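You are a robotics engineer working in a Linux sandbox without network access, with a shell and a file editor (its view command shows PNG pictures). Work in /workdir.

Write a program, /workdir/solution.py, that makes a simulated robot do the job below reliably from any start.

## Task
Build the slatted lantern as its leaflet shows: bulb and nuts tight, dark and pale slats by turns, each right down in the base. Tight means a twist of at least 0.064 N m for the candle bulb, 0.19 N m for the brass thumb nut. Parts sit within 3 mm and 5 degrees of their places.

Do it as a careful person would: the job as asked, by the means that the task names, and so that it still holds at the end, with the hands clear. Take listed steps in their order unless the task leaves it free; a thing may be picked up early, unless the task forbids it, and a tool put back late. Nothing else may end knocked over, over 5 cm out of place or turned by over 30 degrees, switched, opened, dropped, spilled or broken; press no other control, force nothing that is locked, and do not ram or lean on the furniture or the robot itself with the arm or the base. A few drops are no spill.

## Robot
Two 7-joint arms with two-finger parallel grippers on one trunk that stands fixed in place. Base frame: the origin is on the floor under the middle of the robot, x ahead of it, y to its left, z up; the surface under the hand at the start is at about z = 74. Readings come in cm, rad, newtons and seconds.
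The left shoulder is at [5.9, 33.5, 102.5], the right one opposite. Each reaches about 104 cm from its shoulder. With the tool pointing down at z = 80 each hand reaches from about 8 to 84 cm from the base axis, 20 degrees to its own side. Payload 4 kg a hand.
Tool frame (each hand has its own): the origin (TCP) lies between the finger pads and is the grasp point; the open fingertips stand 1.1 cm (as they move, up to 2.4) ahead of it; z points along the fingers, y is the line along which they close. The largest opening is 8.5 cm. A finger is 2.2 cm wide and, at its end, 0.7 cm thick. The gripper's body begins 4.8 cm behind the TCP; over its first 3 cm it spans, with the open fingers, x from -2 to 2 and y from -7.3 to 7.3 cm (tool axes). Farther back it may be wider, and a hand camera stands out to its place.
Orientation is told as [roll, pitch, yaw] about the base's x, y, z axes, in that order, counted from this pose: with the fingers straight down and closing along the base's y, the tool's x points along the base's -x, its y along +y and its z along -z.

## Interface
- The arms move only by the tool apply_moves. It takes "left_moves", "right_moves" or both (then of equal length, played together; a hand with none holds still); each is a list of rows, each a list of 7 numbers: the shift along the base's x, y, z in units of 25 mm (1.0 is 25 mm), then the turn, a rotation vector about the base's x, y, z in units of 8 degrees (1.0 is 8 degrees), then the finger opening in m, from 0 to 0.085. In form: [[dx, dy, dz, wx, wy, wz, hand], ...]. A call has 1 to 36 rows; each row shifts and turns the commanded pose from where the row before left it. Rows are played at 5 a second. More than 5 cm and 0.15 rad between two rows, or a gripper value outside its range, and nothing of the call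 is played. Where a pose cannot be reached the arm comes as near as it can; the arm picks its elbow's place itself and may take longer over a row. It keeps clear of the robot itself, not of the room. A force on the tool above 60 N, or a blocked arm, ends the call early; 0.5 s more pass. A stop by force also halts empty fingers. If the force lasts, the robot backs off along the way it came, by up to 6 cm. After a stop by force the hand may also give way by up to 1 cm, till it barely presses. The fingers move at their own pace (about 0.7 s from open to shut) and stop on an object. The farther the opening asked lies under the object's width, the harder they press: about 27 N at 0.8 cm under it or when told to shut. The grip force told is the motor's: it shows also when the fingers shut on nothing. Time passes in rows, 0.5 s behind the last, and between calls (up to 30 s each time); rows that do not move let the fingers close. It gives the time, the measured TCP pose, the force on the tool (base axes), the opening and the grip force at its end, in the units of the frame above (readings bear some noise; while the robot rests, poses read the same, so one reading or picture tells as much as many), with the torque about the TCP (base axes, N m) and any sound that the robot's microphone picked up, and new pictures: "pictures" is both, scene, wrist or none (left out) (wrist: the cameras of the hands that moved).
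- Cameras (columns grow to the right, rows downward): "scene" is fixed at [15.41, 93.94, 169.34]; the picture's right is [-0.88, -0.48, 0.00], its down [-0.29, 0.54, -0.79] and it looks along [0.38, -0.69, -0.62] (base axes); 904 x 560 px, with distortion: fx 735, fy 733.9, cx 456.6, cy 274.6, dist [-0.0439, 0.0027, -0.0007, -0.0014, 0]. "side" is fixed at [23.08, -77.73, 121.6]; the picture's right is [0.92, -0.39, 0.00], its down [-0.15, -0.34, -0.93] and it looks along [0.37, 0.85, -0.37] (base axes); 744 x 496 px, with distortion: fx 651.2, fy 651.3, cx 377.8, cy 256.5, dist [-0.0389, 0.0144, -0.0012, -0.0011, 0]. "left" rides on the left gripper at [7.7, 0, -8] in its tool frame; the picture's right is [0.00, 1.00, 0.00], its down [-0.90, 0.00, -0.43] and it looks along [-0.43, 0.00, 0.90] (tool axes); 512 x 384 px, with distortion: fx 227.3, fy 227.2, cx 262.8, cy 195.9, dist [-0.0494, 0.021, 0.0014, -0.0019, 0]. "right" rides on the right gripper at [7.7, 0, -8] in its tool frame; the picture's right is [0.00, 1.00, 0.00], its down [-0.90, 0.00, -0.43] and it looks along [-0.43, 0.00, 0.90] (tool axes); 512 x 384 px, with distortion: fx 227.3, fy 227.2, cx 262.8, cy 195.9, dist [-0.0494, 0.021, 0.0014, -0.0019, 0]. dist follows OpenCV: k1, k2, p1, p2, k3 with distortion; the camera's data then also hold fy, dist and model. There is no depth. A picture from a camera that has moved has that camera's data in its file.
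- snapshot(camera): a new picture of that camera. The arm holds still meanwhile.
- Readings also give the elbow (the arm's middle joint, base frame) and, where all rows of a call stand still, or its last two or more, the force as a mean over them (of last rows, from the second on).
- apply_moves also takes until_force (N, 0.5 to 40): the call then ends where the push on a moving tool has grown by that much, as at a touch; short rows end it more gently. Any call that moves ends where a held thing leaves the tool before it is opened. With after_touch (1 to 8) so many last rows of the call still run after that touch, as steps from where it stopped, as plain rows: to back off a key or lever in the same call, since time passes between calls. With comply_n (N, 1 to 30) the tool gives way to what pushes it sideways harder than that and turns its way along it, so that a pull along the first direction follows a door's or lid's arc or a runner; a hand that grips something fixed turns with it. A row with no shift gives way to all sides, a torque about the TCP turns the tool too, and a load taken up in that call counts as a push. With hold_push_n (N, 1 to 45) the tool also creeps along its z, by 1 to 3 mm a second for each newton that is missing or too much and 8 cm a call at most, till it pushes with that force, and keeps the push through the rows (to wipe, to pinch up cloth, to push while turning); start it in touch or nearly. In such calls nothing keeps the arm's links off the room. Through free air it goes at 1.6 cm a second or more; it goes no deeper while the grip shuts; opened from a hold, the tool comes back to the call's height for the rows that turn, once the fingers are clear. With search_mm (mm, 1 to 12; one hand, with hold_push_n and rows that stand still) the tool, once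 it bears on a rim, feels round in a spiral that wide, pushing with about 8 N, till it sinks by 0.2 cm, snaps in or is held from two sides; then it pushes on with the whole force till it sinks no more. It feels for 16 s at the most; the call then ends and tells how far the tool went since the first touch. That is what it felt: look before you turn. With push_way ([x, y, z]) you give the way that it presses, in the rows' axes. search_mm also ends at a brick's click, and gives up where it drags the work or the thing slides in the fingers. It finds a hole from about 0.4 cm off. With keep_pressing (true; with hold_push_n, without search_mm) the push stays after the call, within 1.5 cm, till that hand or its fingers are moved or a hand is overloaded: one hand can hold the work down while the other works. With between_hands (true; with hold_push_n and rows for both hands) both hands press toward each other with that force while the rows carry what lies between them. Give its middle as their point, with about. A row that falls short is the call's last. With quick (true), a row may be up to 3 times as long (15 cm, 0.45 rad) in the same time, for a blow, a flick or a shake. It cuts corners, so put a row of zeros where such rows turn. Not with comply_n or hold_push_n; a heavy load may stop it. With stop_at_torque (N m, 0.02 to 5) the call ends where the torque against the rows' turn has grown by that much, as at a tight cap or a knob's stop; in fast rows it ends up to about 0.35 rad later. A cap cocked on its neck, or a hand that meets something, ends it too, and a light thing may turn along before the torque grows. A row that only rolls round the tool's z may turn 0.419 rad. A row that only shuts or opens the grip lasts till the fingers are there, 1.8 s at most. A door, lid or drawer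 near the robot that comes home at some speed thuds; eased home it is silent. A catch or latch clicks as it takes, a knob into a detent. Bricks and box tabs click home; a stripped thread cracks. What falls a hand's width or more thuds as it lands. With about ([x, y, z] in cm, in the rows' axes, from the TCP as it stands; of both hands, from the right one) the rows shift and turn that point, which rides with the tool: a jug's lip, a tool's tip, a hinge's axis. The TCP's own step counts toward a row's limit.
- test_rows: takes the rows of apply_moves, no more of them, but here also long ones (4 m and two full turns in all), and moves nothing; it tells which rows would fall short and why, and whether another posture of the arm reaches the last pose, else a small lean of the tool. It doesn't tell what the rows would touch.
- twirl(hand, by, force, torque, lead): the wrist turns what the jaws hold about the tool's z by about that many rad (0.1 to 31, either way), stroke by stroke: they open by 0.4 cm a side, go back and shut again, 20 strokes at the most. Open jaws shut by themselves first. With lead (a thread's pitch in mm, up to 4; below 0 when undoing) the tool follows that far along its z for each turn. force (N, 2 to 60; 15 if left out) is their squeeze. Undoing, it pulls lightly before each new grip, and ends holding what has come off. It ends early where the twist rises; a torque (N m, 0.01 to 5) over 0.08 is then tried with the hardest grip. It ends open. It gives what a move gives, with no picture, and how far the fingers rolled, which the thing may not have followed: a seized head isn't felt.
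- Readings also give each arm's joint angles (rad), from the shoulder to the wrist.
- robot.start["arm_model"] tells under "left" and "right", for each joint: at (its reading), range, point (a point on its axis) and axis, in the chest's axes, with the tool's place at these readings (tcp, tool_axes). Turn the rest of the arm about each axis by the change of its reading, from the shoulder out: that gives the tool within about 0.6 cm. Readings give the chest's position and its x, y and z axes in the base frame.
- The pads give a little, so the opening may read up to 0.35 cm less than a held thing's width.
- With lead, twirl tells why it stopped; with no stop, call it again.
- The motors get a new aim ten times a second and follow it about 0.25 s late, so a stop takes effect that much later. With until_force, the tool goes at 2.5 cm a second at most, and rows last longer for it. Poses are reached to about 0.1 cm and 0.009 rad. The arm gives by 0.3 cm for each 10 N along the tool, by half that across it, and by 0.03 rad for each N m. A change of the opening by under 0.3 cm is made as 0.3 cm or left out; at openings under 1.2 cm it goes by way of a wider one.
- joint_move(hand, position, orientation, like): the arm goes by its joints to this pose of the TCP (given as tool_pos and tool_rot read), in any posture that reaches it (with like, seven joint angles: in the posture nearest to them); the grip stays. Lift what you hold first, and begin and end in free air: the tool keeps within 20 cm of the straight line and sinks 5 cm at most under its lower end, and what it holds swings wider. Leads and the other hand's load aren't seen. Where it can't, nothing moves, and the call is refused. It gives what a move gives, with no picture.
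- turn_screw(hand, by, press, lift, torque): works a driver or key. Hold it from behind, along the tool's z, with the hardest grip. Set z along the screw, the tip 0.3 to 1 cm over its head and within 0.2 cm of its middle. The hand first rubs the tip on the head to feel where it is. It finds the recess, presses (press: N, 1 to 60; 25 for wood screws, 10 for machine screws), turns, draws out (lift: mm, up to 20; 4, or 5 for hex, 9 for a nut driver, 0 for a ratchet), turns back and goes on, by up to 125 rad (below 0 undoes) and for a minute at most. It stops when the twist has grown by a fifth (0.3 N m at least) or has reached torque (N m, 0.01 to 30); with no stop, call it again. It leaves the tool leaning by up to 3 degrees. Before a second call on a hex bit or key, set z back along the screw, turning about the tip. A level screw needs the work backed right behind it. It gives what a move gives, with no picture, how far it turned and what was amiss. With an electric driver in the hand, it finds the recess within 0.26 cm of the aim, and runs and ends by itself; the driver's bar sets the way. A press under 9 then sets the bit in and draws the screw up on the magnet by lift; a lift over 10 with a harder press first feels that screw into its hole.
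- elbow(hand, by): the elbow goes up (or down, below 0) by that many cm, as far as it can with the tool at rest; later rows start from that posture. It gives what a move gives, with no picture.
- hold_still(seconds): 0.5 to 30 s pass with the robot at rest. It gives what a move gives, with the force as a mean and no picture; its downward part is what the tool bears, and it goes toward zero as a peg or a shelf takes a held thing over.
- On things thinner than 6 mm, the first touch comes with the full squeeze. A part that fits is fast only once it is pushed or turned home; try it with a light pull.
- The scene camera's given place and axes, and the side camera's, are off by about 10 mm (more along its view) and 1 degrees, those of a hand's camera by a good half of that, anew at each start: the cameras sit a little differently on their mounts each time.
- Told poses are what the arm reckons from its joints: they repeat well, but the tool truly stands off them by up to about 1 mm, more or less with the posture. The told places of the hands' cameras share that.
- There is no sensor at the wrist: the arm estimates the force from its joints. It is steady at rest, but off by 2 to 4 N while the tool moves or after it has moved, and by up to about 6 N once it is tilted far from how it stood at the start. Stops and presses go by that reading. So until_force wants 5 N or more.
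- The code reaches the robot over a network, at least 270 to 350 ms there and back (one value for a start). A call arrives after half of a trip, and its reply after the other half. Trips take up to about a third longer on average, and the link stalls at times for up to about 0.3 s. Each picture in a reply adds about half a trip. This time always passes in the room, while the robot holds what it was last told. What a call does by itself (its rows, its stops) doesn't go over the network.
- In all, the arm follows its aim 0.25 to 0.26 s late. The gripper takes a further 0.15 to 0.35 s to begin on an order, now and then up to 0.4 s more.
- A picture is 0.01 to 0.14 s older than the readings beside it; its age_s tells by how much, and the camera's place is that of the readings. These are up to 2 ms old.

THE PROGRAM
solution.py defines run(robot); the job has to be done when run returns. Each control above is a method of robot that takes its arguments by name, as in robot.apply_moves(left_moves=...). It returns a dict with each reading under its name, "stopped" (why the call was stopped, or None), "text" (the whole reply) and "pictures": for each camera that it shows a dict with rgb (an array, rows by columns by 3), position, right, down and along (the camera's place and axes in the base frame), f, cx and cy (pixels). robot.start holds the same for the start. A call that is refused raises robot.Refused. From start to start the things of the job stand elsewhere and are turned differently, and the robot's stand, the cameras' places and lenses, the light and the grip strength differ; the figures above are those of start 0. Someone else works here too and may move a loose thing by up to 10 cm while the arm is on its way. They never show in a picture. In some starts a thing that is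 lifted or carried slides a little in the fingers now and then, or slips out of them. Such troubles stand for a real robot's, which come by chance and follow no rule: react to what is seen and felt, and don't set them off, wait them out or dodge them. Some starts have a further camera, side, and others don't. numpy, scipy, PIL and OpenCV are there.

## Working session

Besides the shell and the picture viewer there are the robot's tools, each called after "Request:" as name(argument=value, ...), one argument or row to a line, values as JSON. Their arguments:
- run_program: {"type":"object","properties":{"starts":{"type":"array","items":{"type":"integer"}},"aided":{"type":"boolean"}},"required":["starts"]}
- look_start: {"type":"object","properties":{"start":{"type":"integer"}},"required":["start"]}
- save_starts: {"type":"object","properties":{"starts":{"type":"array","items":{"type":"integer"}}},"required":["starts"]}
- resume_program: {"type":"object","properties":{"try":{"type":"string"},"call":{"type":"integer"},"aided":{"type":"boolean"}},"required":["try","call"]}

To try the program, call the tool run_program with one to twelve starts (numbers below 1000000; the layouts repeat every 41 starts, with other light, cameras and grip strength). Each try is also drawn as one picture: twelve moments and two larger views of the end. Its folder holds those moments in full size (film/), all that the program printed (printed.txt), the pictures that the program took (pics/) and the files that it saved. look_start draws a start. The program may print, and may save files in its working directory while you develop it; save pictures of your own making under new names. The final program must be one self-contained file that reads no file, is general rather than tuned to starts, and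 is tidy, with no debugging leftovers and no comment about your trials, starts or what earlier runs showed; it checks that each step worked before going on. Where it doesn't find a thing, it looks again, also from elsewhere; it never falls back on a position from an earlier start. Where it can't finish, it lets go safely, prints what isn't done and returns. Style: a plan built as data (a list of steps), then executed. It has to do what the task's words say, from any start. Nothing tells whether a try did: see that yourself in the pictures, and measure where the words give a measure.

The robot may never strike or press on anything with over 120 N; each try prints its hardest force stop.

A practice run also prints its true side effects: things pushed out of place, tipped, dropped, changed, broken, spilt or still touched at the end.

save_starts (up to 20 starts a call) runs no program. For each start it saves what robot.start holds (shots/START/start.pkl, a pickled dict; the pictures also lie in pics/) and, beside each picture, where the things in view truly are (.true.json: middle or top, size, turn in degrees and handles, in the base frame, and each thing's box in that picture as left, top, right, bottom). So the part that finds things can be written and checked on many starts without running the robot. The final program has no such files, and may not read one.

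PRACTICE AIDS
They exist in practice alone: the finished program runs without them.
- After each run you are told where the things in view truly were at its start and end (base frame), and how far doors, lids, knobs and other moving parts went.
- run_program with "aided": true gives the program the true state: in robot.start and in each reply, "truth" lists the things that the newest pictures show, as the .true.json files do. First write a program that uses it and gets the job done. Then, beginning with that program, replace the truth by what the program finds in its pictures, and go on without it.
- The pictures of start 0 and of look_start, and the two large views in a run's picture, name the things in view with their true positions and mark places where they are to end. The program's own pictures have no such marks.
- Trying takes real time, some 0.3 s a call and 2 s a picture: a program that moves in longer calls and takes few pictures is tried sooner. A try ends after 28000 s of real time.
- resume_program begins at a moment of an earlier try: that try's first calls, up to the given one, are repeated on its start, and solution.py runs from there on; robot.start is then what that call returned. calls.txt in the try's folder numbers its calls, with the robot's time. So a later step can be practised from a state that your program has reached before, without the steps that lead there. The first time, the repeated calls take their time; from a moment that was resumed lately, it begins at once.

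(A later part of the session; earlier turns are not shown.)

```bash
cd /workdir/dev; cat src/h_steps.py
```

```text
# ----------------------------------------------------------------------------------------------
# Taking, placing and tightening
# ----------------------------------------------------------------------------------------------

SQUEEZE = 0.9                               # how far under a part's width the fingers are sent
NUT_TWIST, BULB_TWIST = 0.23, 0.1           # N m; a margin above what counts as tight
NUT_PITCH, NUT_SQUEEZE = 0.08, 26.0         # with this squeeze the pads slip on a nut before its thread is harmed
THREAD_PULL = 6.0                           # N; a nut that hangs back harder than this is on its thread
# Where a part that catches is tried, in turn.
ASIDES = 0.12 * np.array([0 * X, 0 * X, Y, -Y, X, -X, 2 * X, -2 * X, 2 * Y, -2 * Y])
RIMS = dict.fromkeys(SLATS, (1.5, 15.5))    # at these heights above its seat a slat enters a slot
BULB_TRAVEL, NUT_TRAVEL = 0.9, 0.46         # from the thread's start to tight


@dataclass
class Seat:
    """Where a kind of part is to rest."""
    kind: Kind
    place: np.ndarray                       # in the lantern's frame
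    gate: float                             # the height above it at which the part is lined up
    home: float = 0.9                       # the height above it from which the part settles by itself
    search: float = 0.0                     # how widely a part that has caught may feel for its way, in mm
    lean: float = 5 * DEG                   # how far askew it may be pushed on or let go
    guide: Kind = None                      # what it goes into, where that has some play

    def goal(self, bench):
        place = bench.lantern @ self.place
        guide = min(bench.all(self.guide), key=lambda part: length(part.middle() - place[:3, 3]), default=None)
        if guide is None:
            return place
        mouth = np.array([*place[:2, 3], guide.middle()[2]])
        shift = (carry(guide.place @ inverse(guide.seat), mouth) - mouth) * (1, 1, 0)
        if guide.kind is FRAME:
            return turned(place, np.cross(Z, shift) / FRAME_TOP, carry(place, 1.5 * Z))
        return shifted(place, shift)

    def occupant(self, bench):
        foot = self.goal(bench)[:3, 3]
        return next((part for part in bench.all(self.kind)
                     if length(part.place[:3, 3] - foot) < 1.2 and tilt(part.place) < 15 * DEG), None)


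def come_down(arm, path, level):
    """Follows a column from the hand's height down to a level."""
    arm.go([p for p in path[::-1] if level - 0.01 < p[2, 3] < arm.tool[2, 3] + 0.5])


def reach_in(arm, tool, name):
    """The last few centimetres of an open hand's way, ready to stop at a touch."""
    if arm.nudge(tool, 1.0, until_force=12):
        raise Trouble(f"the {arm.side} hand met something at the {name}")
    if np.abs(arm.tool[:3, 3] - tool[:3, 3]).max() > 0.1:
        arm.nudge(tool)


def close_in(cell, arm, held, tool, opening):
    """Brings the open hand down round a loose part, and keeps an eye on the part on the way."""
    part, rise = held.part, rise_needed(tool, cell.bench.ceiling())
    near = tool[2, 3] + rise_needed(tool, carry(part.place, part.kind.skin())[:, 2].max() + 0.8)
    arm.grip = opening
    cell.travel(arm, column(arm, tool, 2.0, rise))
    for _ in range(2 if arm.tool[2, 3] > near + 6 else 1):
        cell.sight_resting(arm, part)
        tool = twin(part.kind, part.place, tool @ held.offset) @ inverse(held.offset)
        come_down(arm, column(arm, tool, 2.0, rise), near)
    reach_in(arm, tool, part.kind.name)


def take_hold(arm, held):
    """Shuts the fingers on a part."""
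    part = held.part
    arm.set_grip(held.width - SQUEEZE)
    if not arm.grips_something(held.width):
        raise Trouble(f"the {arm.side} hand did not get hold of the {part.kind.name}")
    offset = inverse(arm.tool) @ twin(part.kind, part.place, arm.tool @ held.offset)
    arm.held = replace(held, offset=pose((offset[0, 3], held.offset[1, 3], offset[2, 3]), held.offset[:3, :3]))


def let_go(arm):
    if arm.held or arm.squeeze > 3:
        arm.set_grip(arm.opening + RELEASE_PLAY)
    arm.held = None


def is_on_thread(arm):
    """Tells by a short lift whether the hand holds a nut that has caught its thread; such a nut is set back."""
    if arm.held.part.kind is not NUT:
        return False
    start = arm.aim = arm.tool.copy()
    arm.follow([shifted(start, 0.8 * Z)], rest=2)
    caught = arm.force[2] < -THREAD_PULL
    if caught:
        arm.follow(line(arm.aim, start, 0.3))
    return caught


def pick(cell, transfer):
    arm, part = transfer.arm, transfer.held.part
    close_in(cell, arm, transfer.held, transfer.pick, transfer.opening)
    take_hold(arm, transfer.held)
    if cell.bench.surrounds(part) and is_on_thread(arm):
        let_go(arm)
        part.seat = part.place
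        raise Trouble("the nut is on its thread already")
    cell.lift(arm, draw_out(cell.bench, part))


def hand_over(cell, choice, interim):
    """Passes the held part to the other hand, which takes it with one of some grips; tells whether there was a way."""
    giver = cell.carrier()
    taker, part = cell.other(giver), giver.held.part
    for _ in range(3):
        meeting = best_handover(giver, taker, cell.bench, choice)
        if meeting is None:
            return False
        given, taken, held = meeting
        cell.travel(giver, [given])
        if cell.sight_held(giver, both=False) < 0.7:
            break
    taker.grip, leaving = held.width + RELEASE_PLAY, taker
    cell.move(taker, taken @ pose(-APPROACH * Z))
    try:
        for distance in 4.0, 2.5:
            cell.sight_held(giver)
            taken = twin(part.kind, part.place, taken @ held.offset) @ inverse(held.offset)
            taker.go([taken @ pose(-distance * Z)])
        reach_in(taker, taken, part.kind.name)
        take_hold(taker, replace(held, interim=interim))
        leaving = giver
    finally:
        let_go(leaving)
        leaving.go([leaving.tool @ pose(-APPROACH * Z)])
    cell.park(giver)
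    return True


def regrip(cell, seat):
    """Gets the held part a step nearer to a grip with which it can go into its seat."""
    part, taker = cell.carrier().held.part, cell.other(cell.carrier())
    final = placing_grips(taker, cell.bench, part, seat.goal(cell.bench), seat.gate)
    if part.kind is NUT or not (hand_over(cell, final, False)
                                or hand_over(cell, grips(part.kind, (90, -90, 180)), True)):
        put_away(cell)
        raise Trouble(f"the {part.kind.name} could not be put in its place as it was held")


def steer(arm, goal):
    """Brings the held part's foot over a pose, and its axes onto it, by the arm's readings."""
    kind = arm.held.part.kind
    least = max(0.35 * DEG, 0.06 / np.ptp(kind.skin(), axis=0).max())
    for count in range(5):
        place = arm.load()
        swing = turn_vector(twin(kind, goal, place)[:3, :3] @ place[:3, :3].T)
        swing *= (np.abs(swing) > least) & (count < 2)
        if not swing.any() and (np.abs(goal[:3, 3] - place[:3, 3]) < (0.06, 0.06, 0.2)).all():
            return
        why = arm.nudge(pose(goal[:3, 3], turn(swing) @ place[:3, :3]) @ inverse(arm.held.offset))
        if why:
            raise Trouble(f"the {arm.side} arm stopped: {why}")


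def lower(arm, goal, force):
    """Lowers the held part toward a pose till it bears, gently at first and wherever it may catch."""
    way, rims = goal[:3, 2] if tilt(goal) < 3 * DEG else Z, RIMS.get(arm.held.part.kind, ())
    height, steps = arm.load()[2, 3] - goal[2, 3], [0.0]
    while steps[-1] < height + 0.3:
        pace = 0.1 if any(-0.6 < height - steps[-1] - rim < 0.6 for rim in rims) else 0.25 if steps[-1] < 1.2 else 0.55
        steps.append(min(steps[-1] + pace, height + 0.3))
    arm.follow([shifted(arm.aim, -step * way) for step in steps], until_force=force)
    if not arm.grips_something(arm.held.width):
        raise Trouble(f"the {arm.held.part.kind.name} slipped out of the {arm.side} hand")


def above(goal, height):
    return shifted(goal, height * (goal[:3, 2] if tilt(goal) < 3 * DEG else Z))


def bring_over(cell, seat):
    """Carries the held part to the gate above its seat, and tells in which hand."""
    bench = cell.bench
    for _ in range(7):
        arm = cell.carrier()
        held = arm.held
        tool = None if held.interim else best_column(arm, bench, held, seat.goal(bench),
                                                     seat.gate, held.width + RELEASE_PLAY, leeway=0.13)[1]
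        if tool is None:
            regrip(cell, seat)
            continue
        held.offset = inverse(tool) @ twin(seat.kind, tool @ held.offset, seat.goal(bench))
        path = column(arm, tool, seat.gate, rise_needed(tool, bench.ceiling(), held))
        cell.travel(arm, path)
        if cell.sight_held(arm, both=False) < 0.6:
            low = [p for p in path if p[2, 3] - tool[2, 3] < seat.gate + 0.01]
            cell.watch(arm, low, held)
            come_down(arm, path, low[-1][2, 3])
            return arm
    raise Trouble(f"the {seat.kind.name} does not sit still in the hand")


def line_up(cell, arm, seat, aside):
    """Steers the held part by sight to the gate above its seat, or a little aside from that."""
    for _ in range(3):
        cell.sight_held(arm)
        goal = above(seat.goal(cell.bench), seat.gate) @ pose(aside)
        miss = length(goal[:2, 3] - arm.load()[:2, 3])
        if angle_between(arm.load()[:3, 2], goal[:3, 2]) > 9 * DEG:
            raise Trouble(f"the {seat.kind.name} has turned in the fingers")
        steer(arm, goal)
        if miss < 0.3:
            break


def sink(cell, arm, seat, bound):
    """Lowers the lined-up part and tells whether it got home. Where it catches under a height, it feels for its way."""
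    for force in 8, 11, 11, 11:
        lower(arm, seat.goal(cell.bench), force)
        cell.sight_held(arm)
        goal = seat.goal(cell.bench)
        *miss, short = (arm.load() - goal)[:3, 3]
        if length((*miss, 2 * min(short, 0))) > 0.8 or angle_between(arm.load()[:3, 2], goal[:3, 2]) > seat.lean:
            break
        if short < seat.home:
            return True
        if not seat.search or short > bound:
            break
        arm.follow([], rest=2, hold_push_n=10, search_mm=seat.search, push_way=[0, 0, -1])
        arm.aim, bound = arm.tool.copy(), short - 0.4
    return False


def insert(cell, arm, seat):
    """Lines the held part up and lowers it till it is home; where it catches, it is lifted and tried again."""
    for trial, aside in enumerate(ASIDES):
        line_up(cell, arm, seat, aside)
        if sink(cell, arm, seat, math.inf if trial else seat.gate - 0.8) or is_on_thread(arm):
            return
        height = (arm.load() - seat.goal(cell.bench))[2, 3]
        arm.go(line(arm.tool, shifted(arm.tool, max(seat.gate - height, 0.3) * Z)))
    raise Trouble(f"the {seat.kind.name} does not go into its place")


def withdraw(cell, arm):
    let_go(arm)
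    cell.lift(arm)


def settled(part, goal):
    """Tells whether a part rests at a pose, and if so takes it as fitted there."""
    goal = twin(part.kind, goal, part.place)
    near = length(part.middle() - carry(goal, part.kind.height / 2
                                        * Z)) < 0.28 and gap_between(goal, part.place)[1] < 4.5 * DEG
    part.seat = goal if near else None
    return near


def confirm(cell, part, goal, felt=False):
    """Looks whether a part rests at a pose. Of one that was felt tight on its thread only the height is in doubt."""
    part.place, part.seat = twin(part.kind, goal, part.place), None
    body = cell.sight(part, cell.arms, (0.15, 0.15, 0.3, 0.02, 0.02, 0.02), None, grid(0, 0, 2.0, 0.1))
    if felt:
        part.place = shifted(goal, body.is_there() * (part.place - goal)[2, 3] * Z)
    if not ((felt or body.is_there()) and settled(part, goal)):
        raise Trouble(f"the {part.kind.name} is not seen in its place")


def free_spots(bench, part):
    """The roomiest spots on the mat on each side of the base, and those along its near edge."""
    spots = grid(9, 26, 0, 1.0) + (*bench.lantern[:2, 3], bench.floor + 1) - 4 * X
    room = openness(bench, spots, part) - 0.1 * spots[:, 0]
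    zones = [(side * (spots[:, 1] - bench.lantern[1, 3]) > 0) & (spots[:, 0] < spots[:, 0].min() + depth)
             for side, depth in product((-1, 1), (math.inf, 0.5))]
    best = {np.argmax(np.where(zone, room, -np.inf)) for zone in zones}
    return [spots[k] * (1, 1, 0) for k in sorted(best, key=lambda k: -room[k])]


def stopovers(bench, part, makeshifts=()):
    """Seats at which a part may be set down to be taken anew: the upright ones first, and last some makeshift poses."""
    kind, spots = part.kind, free_spots(bench, part)
    if kind is BULB:
        places = [(holder.place @ pose(0.3 * Z), HOLDER) for holder in bench.all(HOLDER)]
    elif kind in SLATS:
        places = [(rack.place @ slot, RACK) for rack in bench.all(RACK) for slot in RACK_SLOTS]
    else:
        places = []
    for place in [next(resting_poses(kind, bench.floor, [lean])) for lean in kind.rests] + list(makeshifts):
        yaws = (0,) if abs(place[2, 2]) > 0.999 else range(0, 360, 45)
        places += [(pose(spot, turn(yaw * DEG * Z)) @ place, None) for spot, yaw in product(spots, yaws)]
    others = [other for other in bench.parts if other is not part]
    return [Seat(kind, inverse(bench.lantern) @ place, 4.0 if guide else 1.5, lean=25 * DEG, guide=guide)
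            for place, guide in places if not collides(Part(kind, place), others)]


def set_down(cell, seat):
    arm = bring_over(cell, seat)
    insert(cell, arm, seat)
    withdraw(cell, arm)


def put_away(cell, _=None):
    """Sets down what a hand holds; failing all else, just as it sits in the fingers."""
    arm, bench = cell.carrier(), cell.bench
    if arm:
        held, upright_tool = arm.held, pose(axes=DOWN)
        held.interim = False
        as_held = shifted(upright_tool, (bench.floor + 0.6 - lowest(upright_tool, held)) * Z) @ held.offset
        for stop in stopovers(bench, held.part, [as_held]):
            if best_column(arm, bench, held, stop.goal(bench), stop.gate, held.width + RELEASE_PLAY)[1] is not None:
                return set_down(cell, stop)
        raise Trouble(f"there is no place to set the {held.part.kind.name} down")


def fetch(cell, seat):
    """Takes up a loose part for a seat; one that has gone astray comes first."""
    bench, goal = cell.bench, seat.goal(cell.bench)
    for _ in range(6):
        parts = bench.loose(seat.kind)
        if not parts:
            raise Trouble(f"no {seat.kind.name} is in sight")
        astray = [part for part in parts
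                  if bench.surrounds(part) or tilt(part.place) > 10 * DEG and part.kind is not NUT]
        for group in [[part] for part in astray] + [parts] * (len(parts) > len(astray)):
            transfer = best_transfer(cell.arms, bench, group, goal, seat.gate, grips(seat.kind))
            if transfer is None and seat.kind is not NUT:
                handicaps = {arm: 0 if placing_grips(cell.other(arm), bench, group[0], goal, seat.gate) else 1
                             for arm in cell.arms}
                transfer = best_pick(handicaps, bench, group[0])
            if transfer:
                return pick(cell, transfer)
        if not (seat.kind is NUT and restage(cell, parts[0])):
            shove(cell, parts[0])
    raise Trouble(f"no {seat.kind.name} can be taken to its place")


def restage(cell, part):
    """Sets a part down upright, or else as it can best be righted from; tells whether there was a way."""
    bench, choice, stops = cell.bench, makeshift_grips(part.kind), stopovers(cell.bench, part)
    costs = np.array([[cost + best_column(arm, bench, Hold(part, inverse(grip), width),
                                          stop.goal(bench), stop.gate, width + RELEASE_PLAY)[0]
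                       for arm, (cost, grip, width) in product(cell.arms, choice)] for stop in stops])
    onward = np.array([0.0 if tilt(stop.place) < 10 * DEG else math.inf for stop in stops])
    for _ in range(3):
        onward = np.minimum(onward, (costs + (costs + onward[:, None]).min(0)).min(1) + 10)
    for stop in [stops[k] for k in np.argsort(onward + costs.min(1)) if onward[k] < math.inf]:
        transfer = best_transfer(cell.arms, bench, [part], stop.goal(bench), stop.gate, choice)
        if transfer:
            pick(cell, transfer)
            set_down(cell, stop)
            return True
    return False


def shove(cell, part):
    """Pushes a part that no grip gets at into the open, and looks where it came to lie."""
    poke = best_shove(cell.arms, cell.bench, part)
    if poke is None:
        raise Trouble(f"the {part.kind.name} cannot be taken as it lies")
    arm, arm.grip, path = poke
    way_down = column(arm, path[0], 1.0, rise_needed(path[0], cell.bench.ceiling()))
    cell.travel(arm, path[::6] + way_down)
    come_down(arm, way_down, cell.bench.floor + 7)
    reach_in(arm, path[0], part.kind.name)
    arm.follow(path[1:], until_force=9)
    arm.go([shifted(arm.tool, -0.5 * unit((path[-1] - path[0])[:3, 3]))])
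    cell.lift(arm, 1.0)
    cell.survey()


def mount(cell, seat):
    """Puts a part into its seat. The bulb stays in the hand, to be screwed in."""
    if not cell.carrier():
        part = seat.occupant(cell.bench)
        if part and (part.seat is not None or settled(part, seat.goal(cell.bench))):
            return
        fetch(cell, seat)
    arm = bring_over(cell, seat)
    part = arm.held.part
    insert(cell, arm, seat)
    if seat.kind is not BULB:
        withdraw(cell, arm)
        confirm(cell, part, seat.goal(cell.bench))


def screw_bulb(cell, seat):
    """Twirls the bulb down till it bears the twist a second time without turning on."""
    bench, hold = cell.bench, BULB.holds[0]
    if not bench.all(BULB):
        raise Trouble("the bulb is not in sight")
    arm, bulb = cell.carrier(), bench.all(BULB)[0]
    held = Hold(bulb, inverse(grip_pose(BULB, hold, 0)), hold[2])
    if arm is None or angle_between(arm.tool[:3, 2],
                                    -Z) > 3 * DEG or length(arm.tool[:2, 3] - bench.lantern[:2, 3]) > 0.25:
        if arm:
            withdraw(cell, arm)
        options = [(*best_column(arm, bench, held, seat.goal(bench), 2.0, hold[2] + 1.8), arm) for arm in cell.arms]
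        _, tool, arm = min(options, key=lambda option: option[0])
        if tool is None:
            raise Trouble("the bulb is out of reach")
        close_in(cell, arm, held, tool, hold[2] + 1.8)
    arm.held, firm = None, False
    for _ in range(5):
        arm.read(cell.robot.twirl(hand=arm.side, by=24, force=15, torque=BULB_TWIST, lead=2.8))
        firm = "torque asked for" in arm.reply["text"] and arm.reply["fingers rolled"] < 1.0
        if firm:
            break
    arm.aim, arm.grip = arm.tool.copy(), arm.opening
    withdraw(cell, arm)
    confirm(cell, bulb, above(seat.goal(bench), -BULB_TRAVEL), firm)
    if not firm:
        raise Trouble("the bulb does not get tight")
    print(f"The bulb bears {BULB_TWIST:.2f} N m.")


def screw_nut(cell, seat):
    """Runs a nut down stroke by stroke till the pads ride over its corners, and then measures its twist."""
    bench, width = cell.bench, NUT.holds[0][2]
    nut, goal = seat.occupant(bench), above(seat.goal(bench), -NUT_TRAVEL)
    if nut is None:
        mount(cell, seat)
        nut = seat.occupant(bench)
    seen, nut.place = nut.place, above(goal, 0.2)
    arm, stroke = best_stroke(cell.arms, bench, nut)
    nut.place = seen
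    if arm is None:
        raise Trouble("the nut is out of reach")
    arm.grip = width + RELEASE_PLAY
    path = column(arm, stroke[0], 2.0, rise_needed(stroke[0], bench.ceiling()))
    cell.travel(arm, path + stroke[::2] + path[-1:])
    come_down(arm, path, stroke[0][2, 3] + 2.0)
    reach_in(arm, stroke[0], NUT.name)
    stroke = [shifted(p, arm.aim[:3, 3] - stroke[0][:3, 3] - NUT_PITCH * k / 24 * Z) for k, p in enumerate(stroke)]
    span, bite = (len(stroke) - 1) / 24, SQUEEZE
    free_turns = (seen[2, 3] - goal[2, 3] - 0.15) / NUT_PITCH

    def turn_back():
        at = np.argmin([gap_between(p, arm.tool)[1] for p in stroke])
        arm.grip = width + RELEASE_PLAY
        arm.follow([arm.aim] + stroke[at::-1], quick=True)

    for turns in np.arange(span, 13, span):
        arm.grip, widths = width - bite, []
        for leg in [stroke] if turns < free_turns else [stroke[:-2], stroke[-2:-1], stroke[-1:]]:
            why = arm.follow(leg, quick=True)
            widths.append(arm.opening)
            if why:
                break
        if not arm.grips_something(width):
            raise Trouble("the nut is not between the fingers")
        bite = np.clip(bite * math.sqrt(NUT_SQUEEZE / max(arm.squeeze, 1)), 0.5, 1.3)
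        turn_back()
        if why or np.ptp(widths) > 0.06:
            twist = twist_borne(arm, nut, stroke, width - bite)
            if twist > NUT_TWIST:
                withdraw(cell, arm)
                confirm(cell, nut, goal, felt=True)
                print(f"The nut bears {twist:.2f} N m.")
                return
            turn_back()
    raise Trouble("the nut does not get tight")


def twist_borne(arm, nut, stroke, grip):
    """Turns a nut on in small steps and lets go after each; the drop in the felt twist is what the nut bore."""
    def twist():
        return (arm.torque + np.cross((arm.tool[:3, 3] - nut.middle()) / 100, arm.force))[2]

    for tool in [p for a, b in zip(stroke[:3], stroke[1:]) for p in line(a, b, 1, 8 * DEG)]:
        arm.grip = grip
        arm.follow([arm.aim, tool])
        borne = twist()
        arm.set_grip(NUT.holds[0][2] + RELEASE_PLAY)
        borne -= twist()
        if borne > NUT_TWIST:
            break
    return borne
```

```bash
cd /workdir/dev; cat dbg.py; cat sub.py; sed -n 1,200p stub.py
```

```text
# ---- development harness ----
import sys, time, pickle, traceback, io
np.set_printoptions(precision=2, suppress=True, linewidth=220)
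RESUME = globals().get('RESUME')          # (folder, step number)
STOP_AT = globals().get('STOP_AT', 99)
def desc(T):
    s, y = swing_and_yaw(T[:3, :3]); return f'{T[:3,3].round(2)} yaw {y/DEG:.0f} lean {length(s)/DEG:.0f}'
def pdesc(T):
    return f'{T[:3,3].round(2)} ax {(np.arcsin(np.clip(T[:2,2],-1,1))/DEG).round(1)} tilt {tilt(T)/DEG:.1f} hd {heading(T)/DEG:.1f}'
def extra(rep):
    return ' | '.join(l for l in rep['text'].split('\n') if l and not l.startswith(('left_', 'right_', 'time', 'chest', 'left joints', 'right joints', 'picture')))
class Proxy:
    def __init__(s, robot, n=0):
        s.r = robot; s.n = n; s.start = robot.start; s.Refused = robot.Refused; s.t = robot.start.get('time', 0); s.f = open('moves.txt', 'w', buffering=1); s.pics = 0; s.truth = None; s.truths = []
    def __getattr__(s, name):
        fn = getattr(s.r, name)
        def call(**kw):
            s.n += 1; rep = fn(**kw); s.t = rep.get('time', s.t)
            if rep.get('truth'): s.truth = rep['truth']
            if name == 'snapshot': s.truths = (s.truths + [rep.get('truth')])[-14:]
            if name == 'snapshot':
                s.pics += 1; print(s.n, 'snap', kw['camera'], s.pics, file=s.f); return rep
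            sides = [x for x in ('left', 'right') if kw.get(x + '_moves') or kw.get('hand') == x] or ['left', 'right']
            for x in sides:
                T = pose(rep[x + '_tool_pos'], Rotation.from_euler('xyz', rep[x + '_tool_rot']).as_matrix() @ DOWN)
                print(s.n, f't={s.t}', name, x[0], len(kw.get(x + '_moves') or ()), {k: v for k, v in kw.items() if 'moves' not in k} or '', desc(T), 'f', rep[x + '_contact_force'], 'tq', rep[x + '_torque'],
                      'op', rep[x + '_opening'], 'sq', rep[x + '_finger_force'], 'q', np.array(rep[x + '_joint angles']), extra(rep)[:260], file=s.f)
            if name == 'twirl': print('    twirl', s.n, extra(rep), [k for k in rep if not k.startswith(('left', 'right'))])
            if 'sound' in rep['text'] or 'thud' in rep['text'] or 'crack' in rep['text']: print('    SOUND', s.n, extra(rep)[:200])
            return rep
        return call
KINDS_ = {k.name: k for k in [*KIT, BASE, RACK, HOLDER, FINGERS]}
class Pk(pickle.Pickler):
    def persistent_id(s, o):
        return ('kind', o.name) if isinstance(o, Kind) else ('robot', 0) if isinstance(o, Proxy) else None
    def reducer_override(s, o):
        if type(o) in (Cell, Arm, Bench, Part, Hold, Solid):
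            return dict, ([('__cls', type(o).__name__)],), None, None, iter([(k, v) for k, v in o.__dict__.items() if k != 'reply'])
        return NotImplemented
def load_cell(f, robot):
    class U(pickle.Unpickler):
        def persistent_load(s, p): return KINDS_[p[1]] if p[0] == 'kind' else robot
    seen = {}
    def mk(o):
        if isinstance(o, dict) and '__cls' in o:
            if id(o) not in seen:
                c = globals()[o['__cls']]; x = seen[id(o)] = c.__new__(c)
                x.__dict__.update({k: mk(v) for k, v in o.items() if k != '__cls'})
            return seen[id(o)]
        return type(o)(mk(v) for v in o) if type(o) in (list, tuple) else o
    raw = U(open(f, 'rb')).load()
    out = mk(raw) if '__cls' in raw else {k: mk(v) for k, v in raw.items()}; b = (out['cell'] if isinstance(out, dict) else out).bench
    if b is not None and 'stands' not in b.__dict__: b.stands, b.surroundings = b.surroundings[2:], b.surroundings[:2]
    return out
def wrapf(name, post=None, pre=None, owner=None):
    old = getattr(owner, name) if owner else globals()[name]
    def new(*a, **k):
        st = pre(*a, **k) if pre else None
        t0 = time.process_time(); r = old(*a, **k)
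        if post: post(r, st, time.process_time() - t0, *a, **k)
        return r
    setattr(owner, name, new) if owner else globals().__setitem__(name, new)
SIGHTS = [0]
def pre_sight(cell, part, arms, *a, **k):
    SIGHTS[0] += 1
    Pk(open(f'sight_{cell.robot.n:03d}.pkl', 'wb')).dump(dict(cell=cell, part=part, arms=[x.side for x in arms], args=a, kw=k, pic=cell.robot.pics))
    return part.place.copy()
def post_sight(body, was, dt, cell, part, arms, *a, **k):
    d = part.place[:3, 3] - was[:3, 3]
    print(f'    sight {cell.robot.n} {"".join(x.side[0] for x in arms)} {part.kind.name}: {pdesc(part.place)} moved {d} {gap_between(was, part.place)[1]/DEG:.1f}deg merit {body.merit():.2f} agr {body.agreement:.2f} seen {body.seen:.2f} cpu {dt:.1f}',
          *[f'| {g.kind.name} off {(g.place[:3,3]-g.seat[:3,3])} {wrap(heading(g.place)-heading(g.seat))/DEG:.1f}' for g in cell.bench.fitted(FRAME, COLLAR) if g is not part and len(arms) > 1 and (g.kind is FRAME) == (part.kind in (NUT, *SLATS))])
wrapf('sight', post_sight, pre_sight, Cell)
def post_survey(r, st, dt, cell, *a):
    print(f'    survey cpu {dt:.0f} lantern {pdesc(cell.bench.lantern)}')
    for p in cell.bench.parts + cell.bench.fixtures[1:]:
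        if (p.seat is None or p.kind is HOLDER) and (p.kind not in (SLEEVE, *SLATS) or cell.surveys > 1): print(f'      {p.kind.name} {pdesc(p.place)} {p.merit:.2f}')
def pre_stock(bench, views, hints=()):
    P = CELL[0].robot; Pk(open(f'stock_{P.n:04d}.pkl', 'wb')).dump(dict(cell=CELL[0], hints=list(hints), pic=P.pics, places=[v.place for v in views], screens=[v.screens for v in views], truths=P.truths, dropped=DROPPED[:]))
CELL = [None]; DROPPED = []
wrapf('survey', post_survey, lambda cell, *a: CELL.__setitem__(0, cell), Cell)
wrapf('take_stock', None, pre_stock)
wrapf('pick', None, lambda cell, tr: print('    pick', cell.robot.n, tr.arm.side, desc(tr.pick), 'held', desc(inverse(tr.held.offset)), 'open', tr.opening, 'cost %.2f' % tr.cost))
wrapf('lower', lambda r, st, dt, arm, goal, force: print(f'    lower {arm.robot.n} short {arm.load()[2,3]-goal[2,3]:.2f} miss {(arm.load()[:2,3]-goal[:2,3])} f {arm.force} op {arm.opening} {"TOUCH" if arm.reply["stopped"] else ""}'))
wrapf('steer', lambda r, n, dt, arm, goal: print(f'    steer {arm.robot.n} x{arm.robot.n-n} miss {arm.load()[:3,3]-goal[:3,3]} ax {(arm.load()[:2,2]-goal[:2,2])/DEG} tool {desc(arm.tool)}'), lambda arm, goal: arm.robot.n)
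wrapf('twist_borne', lambda r, n, dt, arm, *a: print(f'    is_tight {n}-{arm.robot.n} ->', r > NUT_TWIST, round(r, 2)), lambda arm, *a: arm.robot.n)
wrapf('best_handover', lambda r, st, dt, g, t, b, c: print('    meet', g.robot.n, g.side, len(c), r and f'{desc(r[0])} | take {desc(r[1])} | grip {desc(inverse(r[2].offset))} {r[2].width}', f'cpu {dt:.1f}'))
wrapf('best_shove', lambda r, st, dt, *a: print('    shove', r and (r[0].side, r[1], desc(r[2][0]), (r[2][-1] - r[2][0])[:3, 3]), f'cpu {dt:.1f}'))
wrapf('best_stroke', lambda r, st, dt, *a: print('    stroke', r[0] and r[0].side, len(r[1]) - 1, r[1] and desc(r[1][0]), f'cpu {dt:.1f}'))
wrapf('watch', lambda r, st, dt, cell, worker, *a: print('    watch', cell.robot.n, desc(cell.other(worker).tool), f'cpu {dt:.1f}'), None, Cell)
wrapf('recover', None, lambda cell, seat: print('  RECOVER', cell.robot.n))
_carry_out = carry_out
def carry_out(cell, step):
    n = cell.number = getattr(cell, 'number', -1) + 1
    if n >= STOP_AT: raise SystemExit
    Pk(open(f'state_{n:02d}.pkl', 'wb')).dump(cell)
    print(f'STEP {n} call {cell.robot.n} t={cell.robot.t} real {time.time()-T0:.0f}: {step.title}')
    return _carry_out(cell, replace(step, action=traced(step.action)))
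def traced(fn):
    def call(*a):
        try: return fn(*a)
        except Trouble: raise
        except Exception: traceback.print_exc(file=sys.stdout); raise
    return call
recover = traced(recover)
_run, _Cell, _make_plan = run, Cell, make_plan
def run(robot):
    global T0, Cell, make_plan
    T0 = time.time(); out = sys.stdout; sys.stdout = open('log.txt', 'w', buffering=1); p = Proxy(robot)
    if RESUME:
        cell = load_cell(f'/workdir/runs/{RESUME[0]}/state_{RESUME[1]:02d}.pkl', p); cell.number = RESUME[1] - 1; p.n = RESUME[2]
        for a in cell.arms: a.reply = robot.start
        cell.__dict__.setdefault('dim_spots', [])
        Cell = lambda r: cell; make_plan = lambda: _make_plan()[RESUME[1]:]
    try: _run(p)
    except SystemExit: print('stopped early')
    except Exception: traceback.print_exc(file=sys.stdout)
    print(f'END call {p.n} t={p.t} real {time.time()-T0:.0f} pics {p.pics}')
    sys.stdout.close(); sys.stdout = out
    L = open('log.txt').read().split('\n')
    print('\n'.join(l[:160] for l in L if l and not l.startswith((' ', 'STEP')))[-1200:])
def sub(f,a,b):
    f='/workdir/dev/'+f; s=open(f).read(); assert s.count(a)==1,(f,a,s.count(a)); open(f,'w').write(s.replace(a,b))
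def cut(f,a,b,new):
    f='/workdir/dev/'+f; s=open(f).read(); i=s.index(a); j=s.index(b,i+1) if b else len(s); open(f,'w').write(s[:i]+new+s[j:])
# kinematic dry run of the plan on saved surveys
exec(open("off.py").read())
import types,copy
class Refused(Exception): pass
class Fake:
    Refused=Refused
    def __init__(s,start):
        s.start=start; s.t=0; s.calls=0; s.pics=0; s.strokes=0
    def bind(s,cell):
        s.cell=cell; s.T={a.side:a.tool.copy() for a in cell.arms}; s.op={a.side:8.5 for a in cell.arms}; s.sq={a.side:0 for a in cell.arms}; s.q={a.side:a.joints[6] for a in cell.arms}
    def reply(s,stopped=None,text=''):
        r={'stopped':stopped,'text':text,'time':s.t,'fingers rolled':0.1}; s.calls+=1; s.t+=0.85
        for a in s.cell.arms:
            T=s.T[a.side]; j=np.zeros(7); j[6]=min(s.q[a.side],3.05)
            for k,v in dict(tool_pos=T[:3,3],tool_rot=Rotation.from_matrix(T[:3,:3]@DOWN).as_euler('xyz'),contact_force=[0,0,0],torque=[0,0,0],opening=s.op[a.side],finger_force=s.sq[a.side],elbow=a.elbow_for(T)).items(): r[f'{a.side}_{k}']=v
            r[f'{a.side}_joint angles']=j
        return r
    def apply_moves(s,left_moves=None,right_moves=None,**o):
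        for a,rows in zip(s.cell.arms,(left_moves,right_moves)):
            if rows is None: continue
            assert 1<=len(rows)<=36
            for r in rows:
                T=s.T[a.side]; d=np.array(r[:3])*2.5; w=np.array(r[3:6])*8*DEG
                rolls=length(d)<0.01 and length(np.cross(w,T[:3,2]))<1e-4
                assert length(d)<=5.001 and length(w)<=(0.45 if 'quick' in o else 0.1501),(d,w)
                T=s.T[a.side]=pose(T[:3,3]+d,turn(w)@T[:3,:3]); s.t+=max(0.2,length(w)/1.1,length(d)/2.5 if 'until_force' in o else 0)/(2 if left_moves and right_moves else 1)
                s.q[a.side]+=wrap(a.wrist_joints(T)[1]-s.q[a.side])
                if a.stretch(T)>73.3 or not -3.1<s.q[a.side]<3.55: print('   !! reach',a.side,desc(T),round(a.stretch(T),1),round(s.q[a.side],2))
                g=r[6]*100
                if length(d)+length(w)==0 and g<s.op[a.side]-0.3 and not s.sq[a.side]: s.op[a.side]=g+SQUEEZE if g>0 else 0.5; s.sq[a.side]=20; s.t+=1
                elif not s.sq[a.side] or g>s.op[a.side]: s.op[a.side]=g; s.sq[a.side]=0
                b=s.cell.other(a)
                if s.cell.bench and not MEET[0] and rb(a,[T],b,s.T[b.side])<0.5: print('   !! arms close',a.side,desc(T),desc(s.T[b.side]))
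        if 'quick' in o and (left_moves or right_moves)[0][6]<0.024:
            s.strokes+=sum(length(np.array(r[3:6]))*8*DEG for r in (left_moves or right_moves))
            s.op['left' if left_moves else 'right']=2.4
            if s.strokes>36: s.strokes=0; return s.reply('torque')
        return s.reply()
    def hold_still(s,seconds): s.t+=seconds; return s.reply()
    def twirl(s,hand,**o): s.t+=90; s.sq[hand]=0; s.op[hand]=4.3; return s.reply('x','torque asked for')
rb=room_between
def sight(self,part,arms,*a,**k):
    self.robot.pics+=len(arms); self.robot.t+=0.5*len(arms)
    if self.carrier() and part is self.carrier().held.part and len(arms)>1 and VERB: print('      sight',[desc(a.tool) for a in arms])
    return types.SimpleNamespace(merit=lambda:0.8,seen=1,is_there=lambda:True)
Cell.sight=sight
is_tight=lambda *a:True
VERB=False
KINDS.update({k.name:k for k in (NUT,RACK,HOLDER,BASE)})
def bench_of(run):
    tb=truth_bench(truth_of_run(run)); lan,parts=pickle.load(open(f'cache/{run}.pkl','rb'))
    b=Bench(lan[2,3]-2.4,lan,tb.mat.at(pose((0,0,lan[2,3]-77.6)))); (near,right,_),(far,left,_)=b.mat.extent()
    b.surroundings=[box((near - 4.5, far + 30), (right - 3, left + 3), (0, b.floor - MAT_THICKNESS)),bar((far + 3.3, 0, b.floor - 1.5), (far + 18.3, 0, b.floor + 26), 1, 70)]
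    for n,p in parts:
        k=KINDS[n]
        if k in KIT: b.parts.append(Part(k,p)); b.stands+=[s.at(p) for s in k.stand]
        else: b.fixtures.append(Part(k,p,seat=p))
    return b
_pick=pick
def pick(cell,tr):
    print('    pick',tr.arm.side,desc(tr.pick),'held',desc(inverse(tr.held.offset)),'open',tr.opening,'cost %.2f'%tr.cost); _pick(cell,tr)
_ins=insert
def insert(cell,arm,seat):
    _ins(cell,arm,seat); print('    put ',desc(arm.tool),'| watch',desc(cell.other(arm).tool))
    arm.held.part.place=seat.goal(cell.bench)
MEET=[0]
_ho=hand_over
def hand_over(cell,choice,interim):
    MEET[0]=1; t=time.time(); r=_ho(cell,choice,interim); MEET[0]=0; print('    handover',r,len(choice),'cpu %.1f'%(time.time()-t)); return r
_bh=best_handover
def best_handover(g,t,b,c):
    r=_bh(g,t,b,c)
    if r: print('    meet',g.side,desc(r[0]),'| take',desc(r[1]),'| grip',desc(inverse(r[2].offset)),r[2].width)
    return r
_bs=best_stroke
def best_stroke(*a):
    arm,st=_bs(*a); print('    stroke',arm and arm.side,len(st)-1,st and desc(st[0])); return arm,st
_bsh=best_shove
def best_shove(arms,b,part):
    t=time.time(); arm,op,path=_bsh(arms,b,part) or (None,None,None); print('cpu',time.time()-t); print('    shove',arm and (arm.side,desc(path[0]),(path[-1]-path[0])[:3,3]))
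    if arm: d=(path[-1]-path[0])[:3,3]; part.after=shifted(part.place,d-1.3*unit(d))
    return arm and (arm,op,path)
def survey(self,hints=()):
    for p in self.bench.parts:
        if hasattr(p,'after'): p.place=p.after; del p.after
    for a in self.arms: a.set_grip(8.5)
Cell.survey=survey
def dry(run,skip_bulb=False,only=None):
    s=int(run.split('start')[1]); r=Fake(pickle.load(open(f'/workdir/shots/{s%41%40}/start.pkl','rb'))); cell=Cell(r); r.bind(cell); cell.bench=bench_of(run); cell.surveys=2
    if skip_bulb: cell.bench.all(BULB)[0].place=cell.bench.all(HOLDER)[0].place@pose(.3*Z)
    print('=====',run,cell.bench.lantern[:3,3])
    for st in make_plan()[1:only]:
        t0=time.time(); t1=r.t; print(' ',st.title)
        try: st.action(cell,st.seat)
        except Trouble as e: print('  TROUBLE',e); return
        print(f'      cpu {time.time()-t0:.1f} sim {r.t-t1:.0f}',flush=True)
    print('TOTAL',round(r.t),r.calls,r.pics)
if __name__=='__main__':
    for run in RUNS:
        if run.split('start')[1] in sys.argv[1:]: dry(run,'skip' in sys.argv,4 if 'bulb' in sys.argv else None)
```

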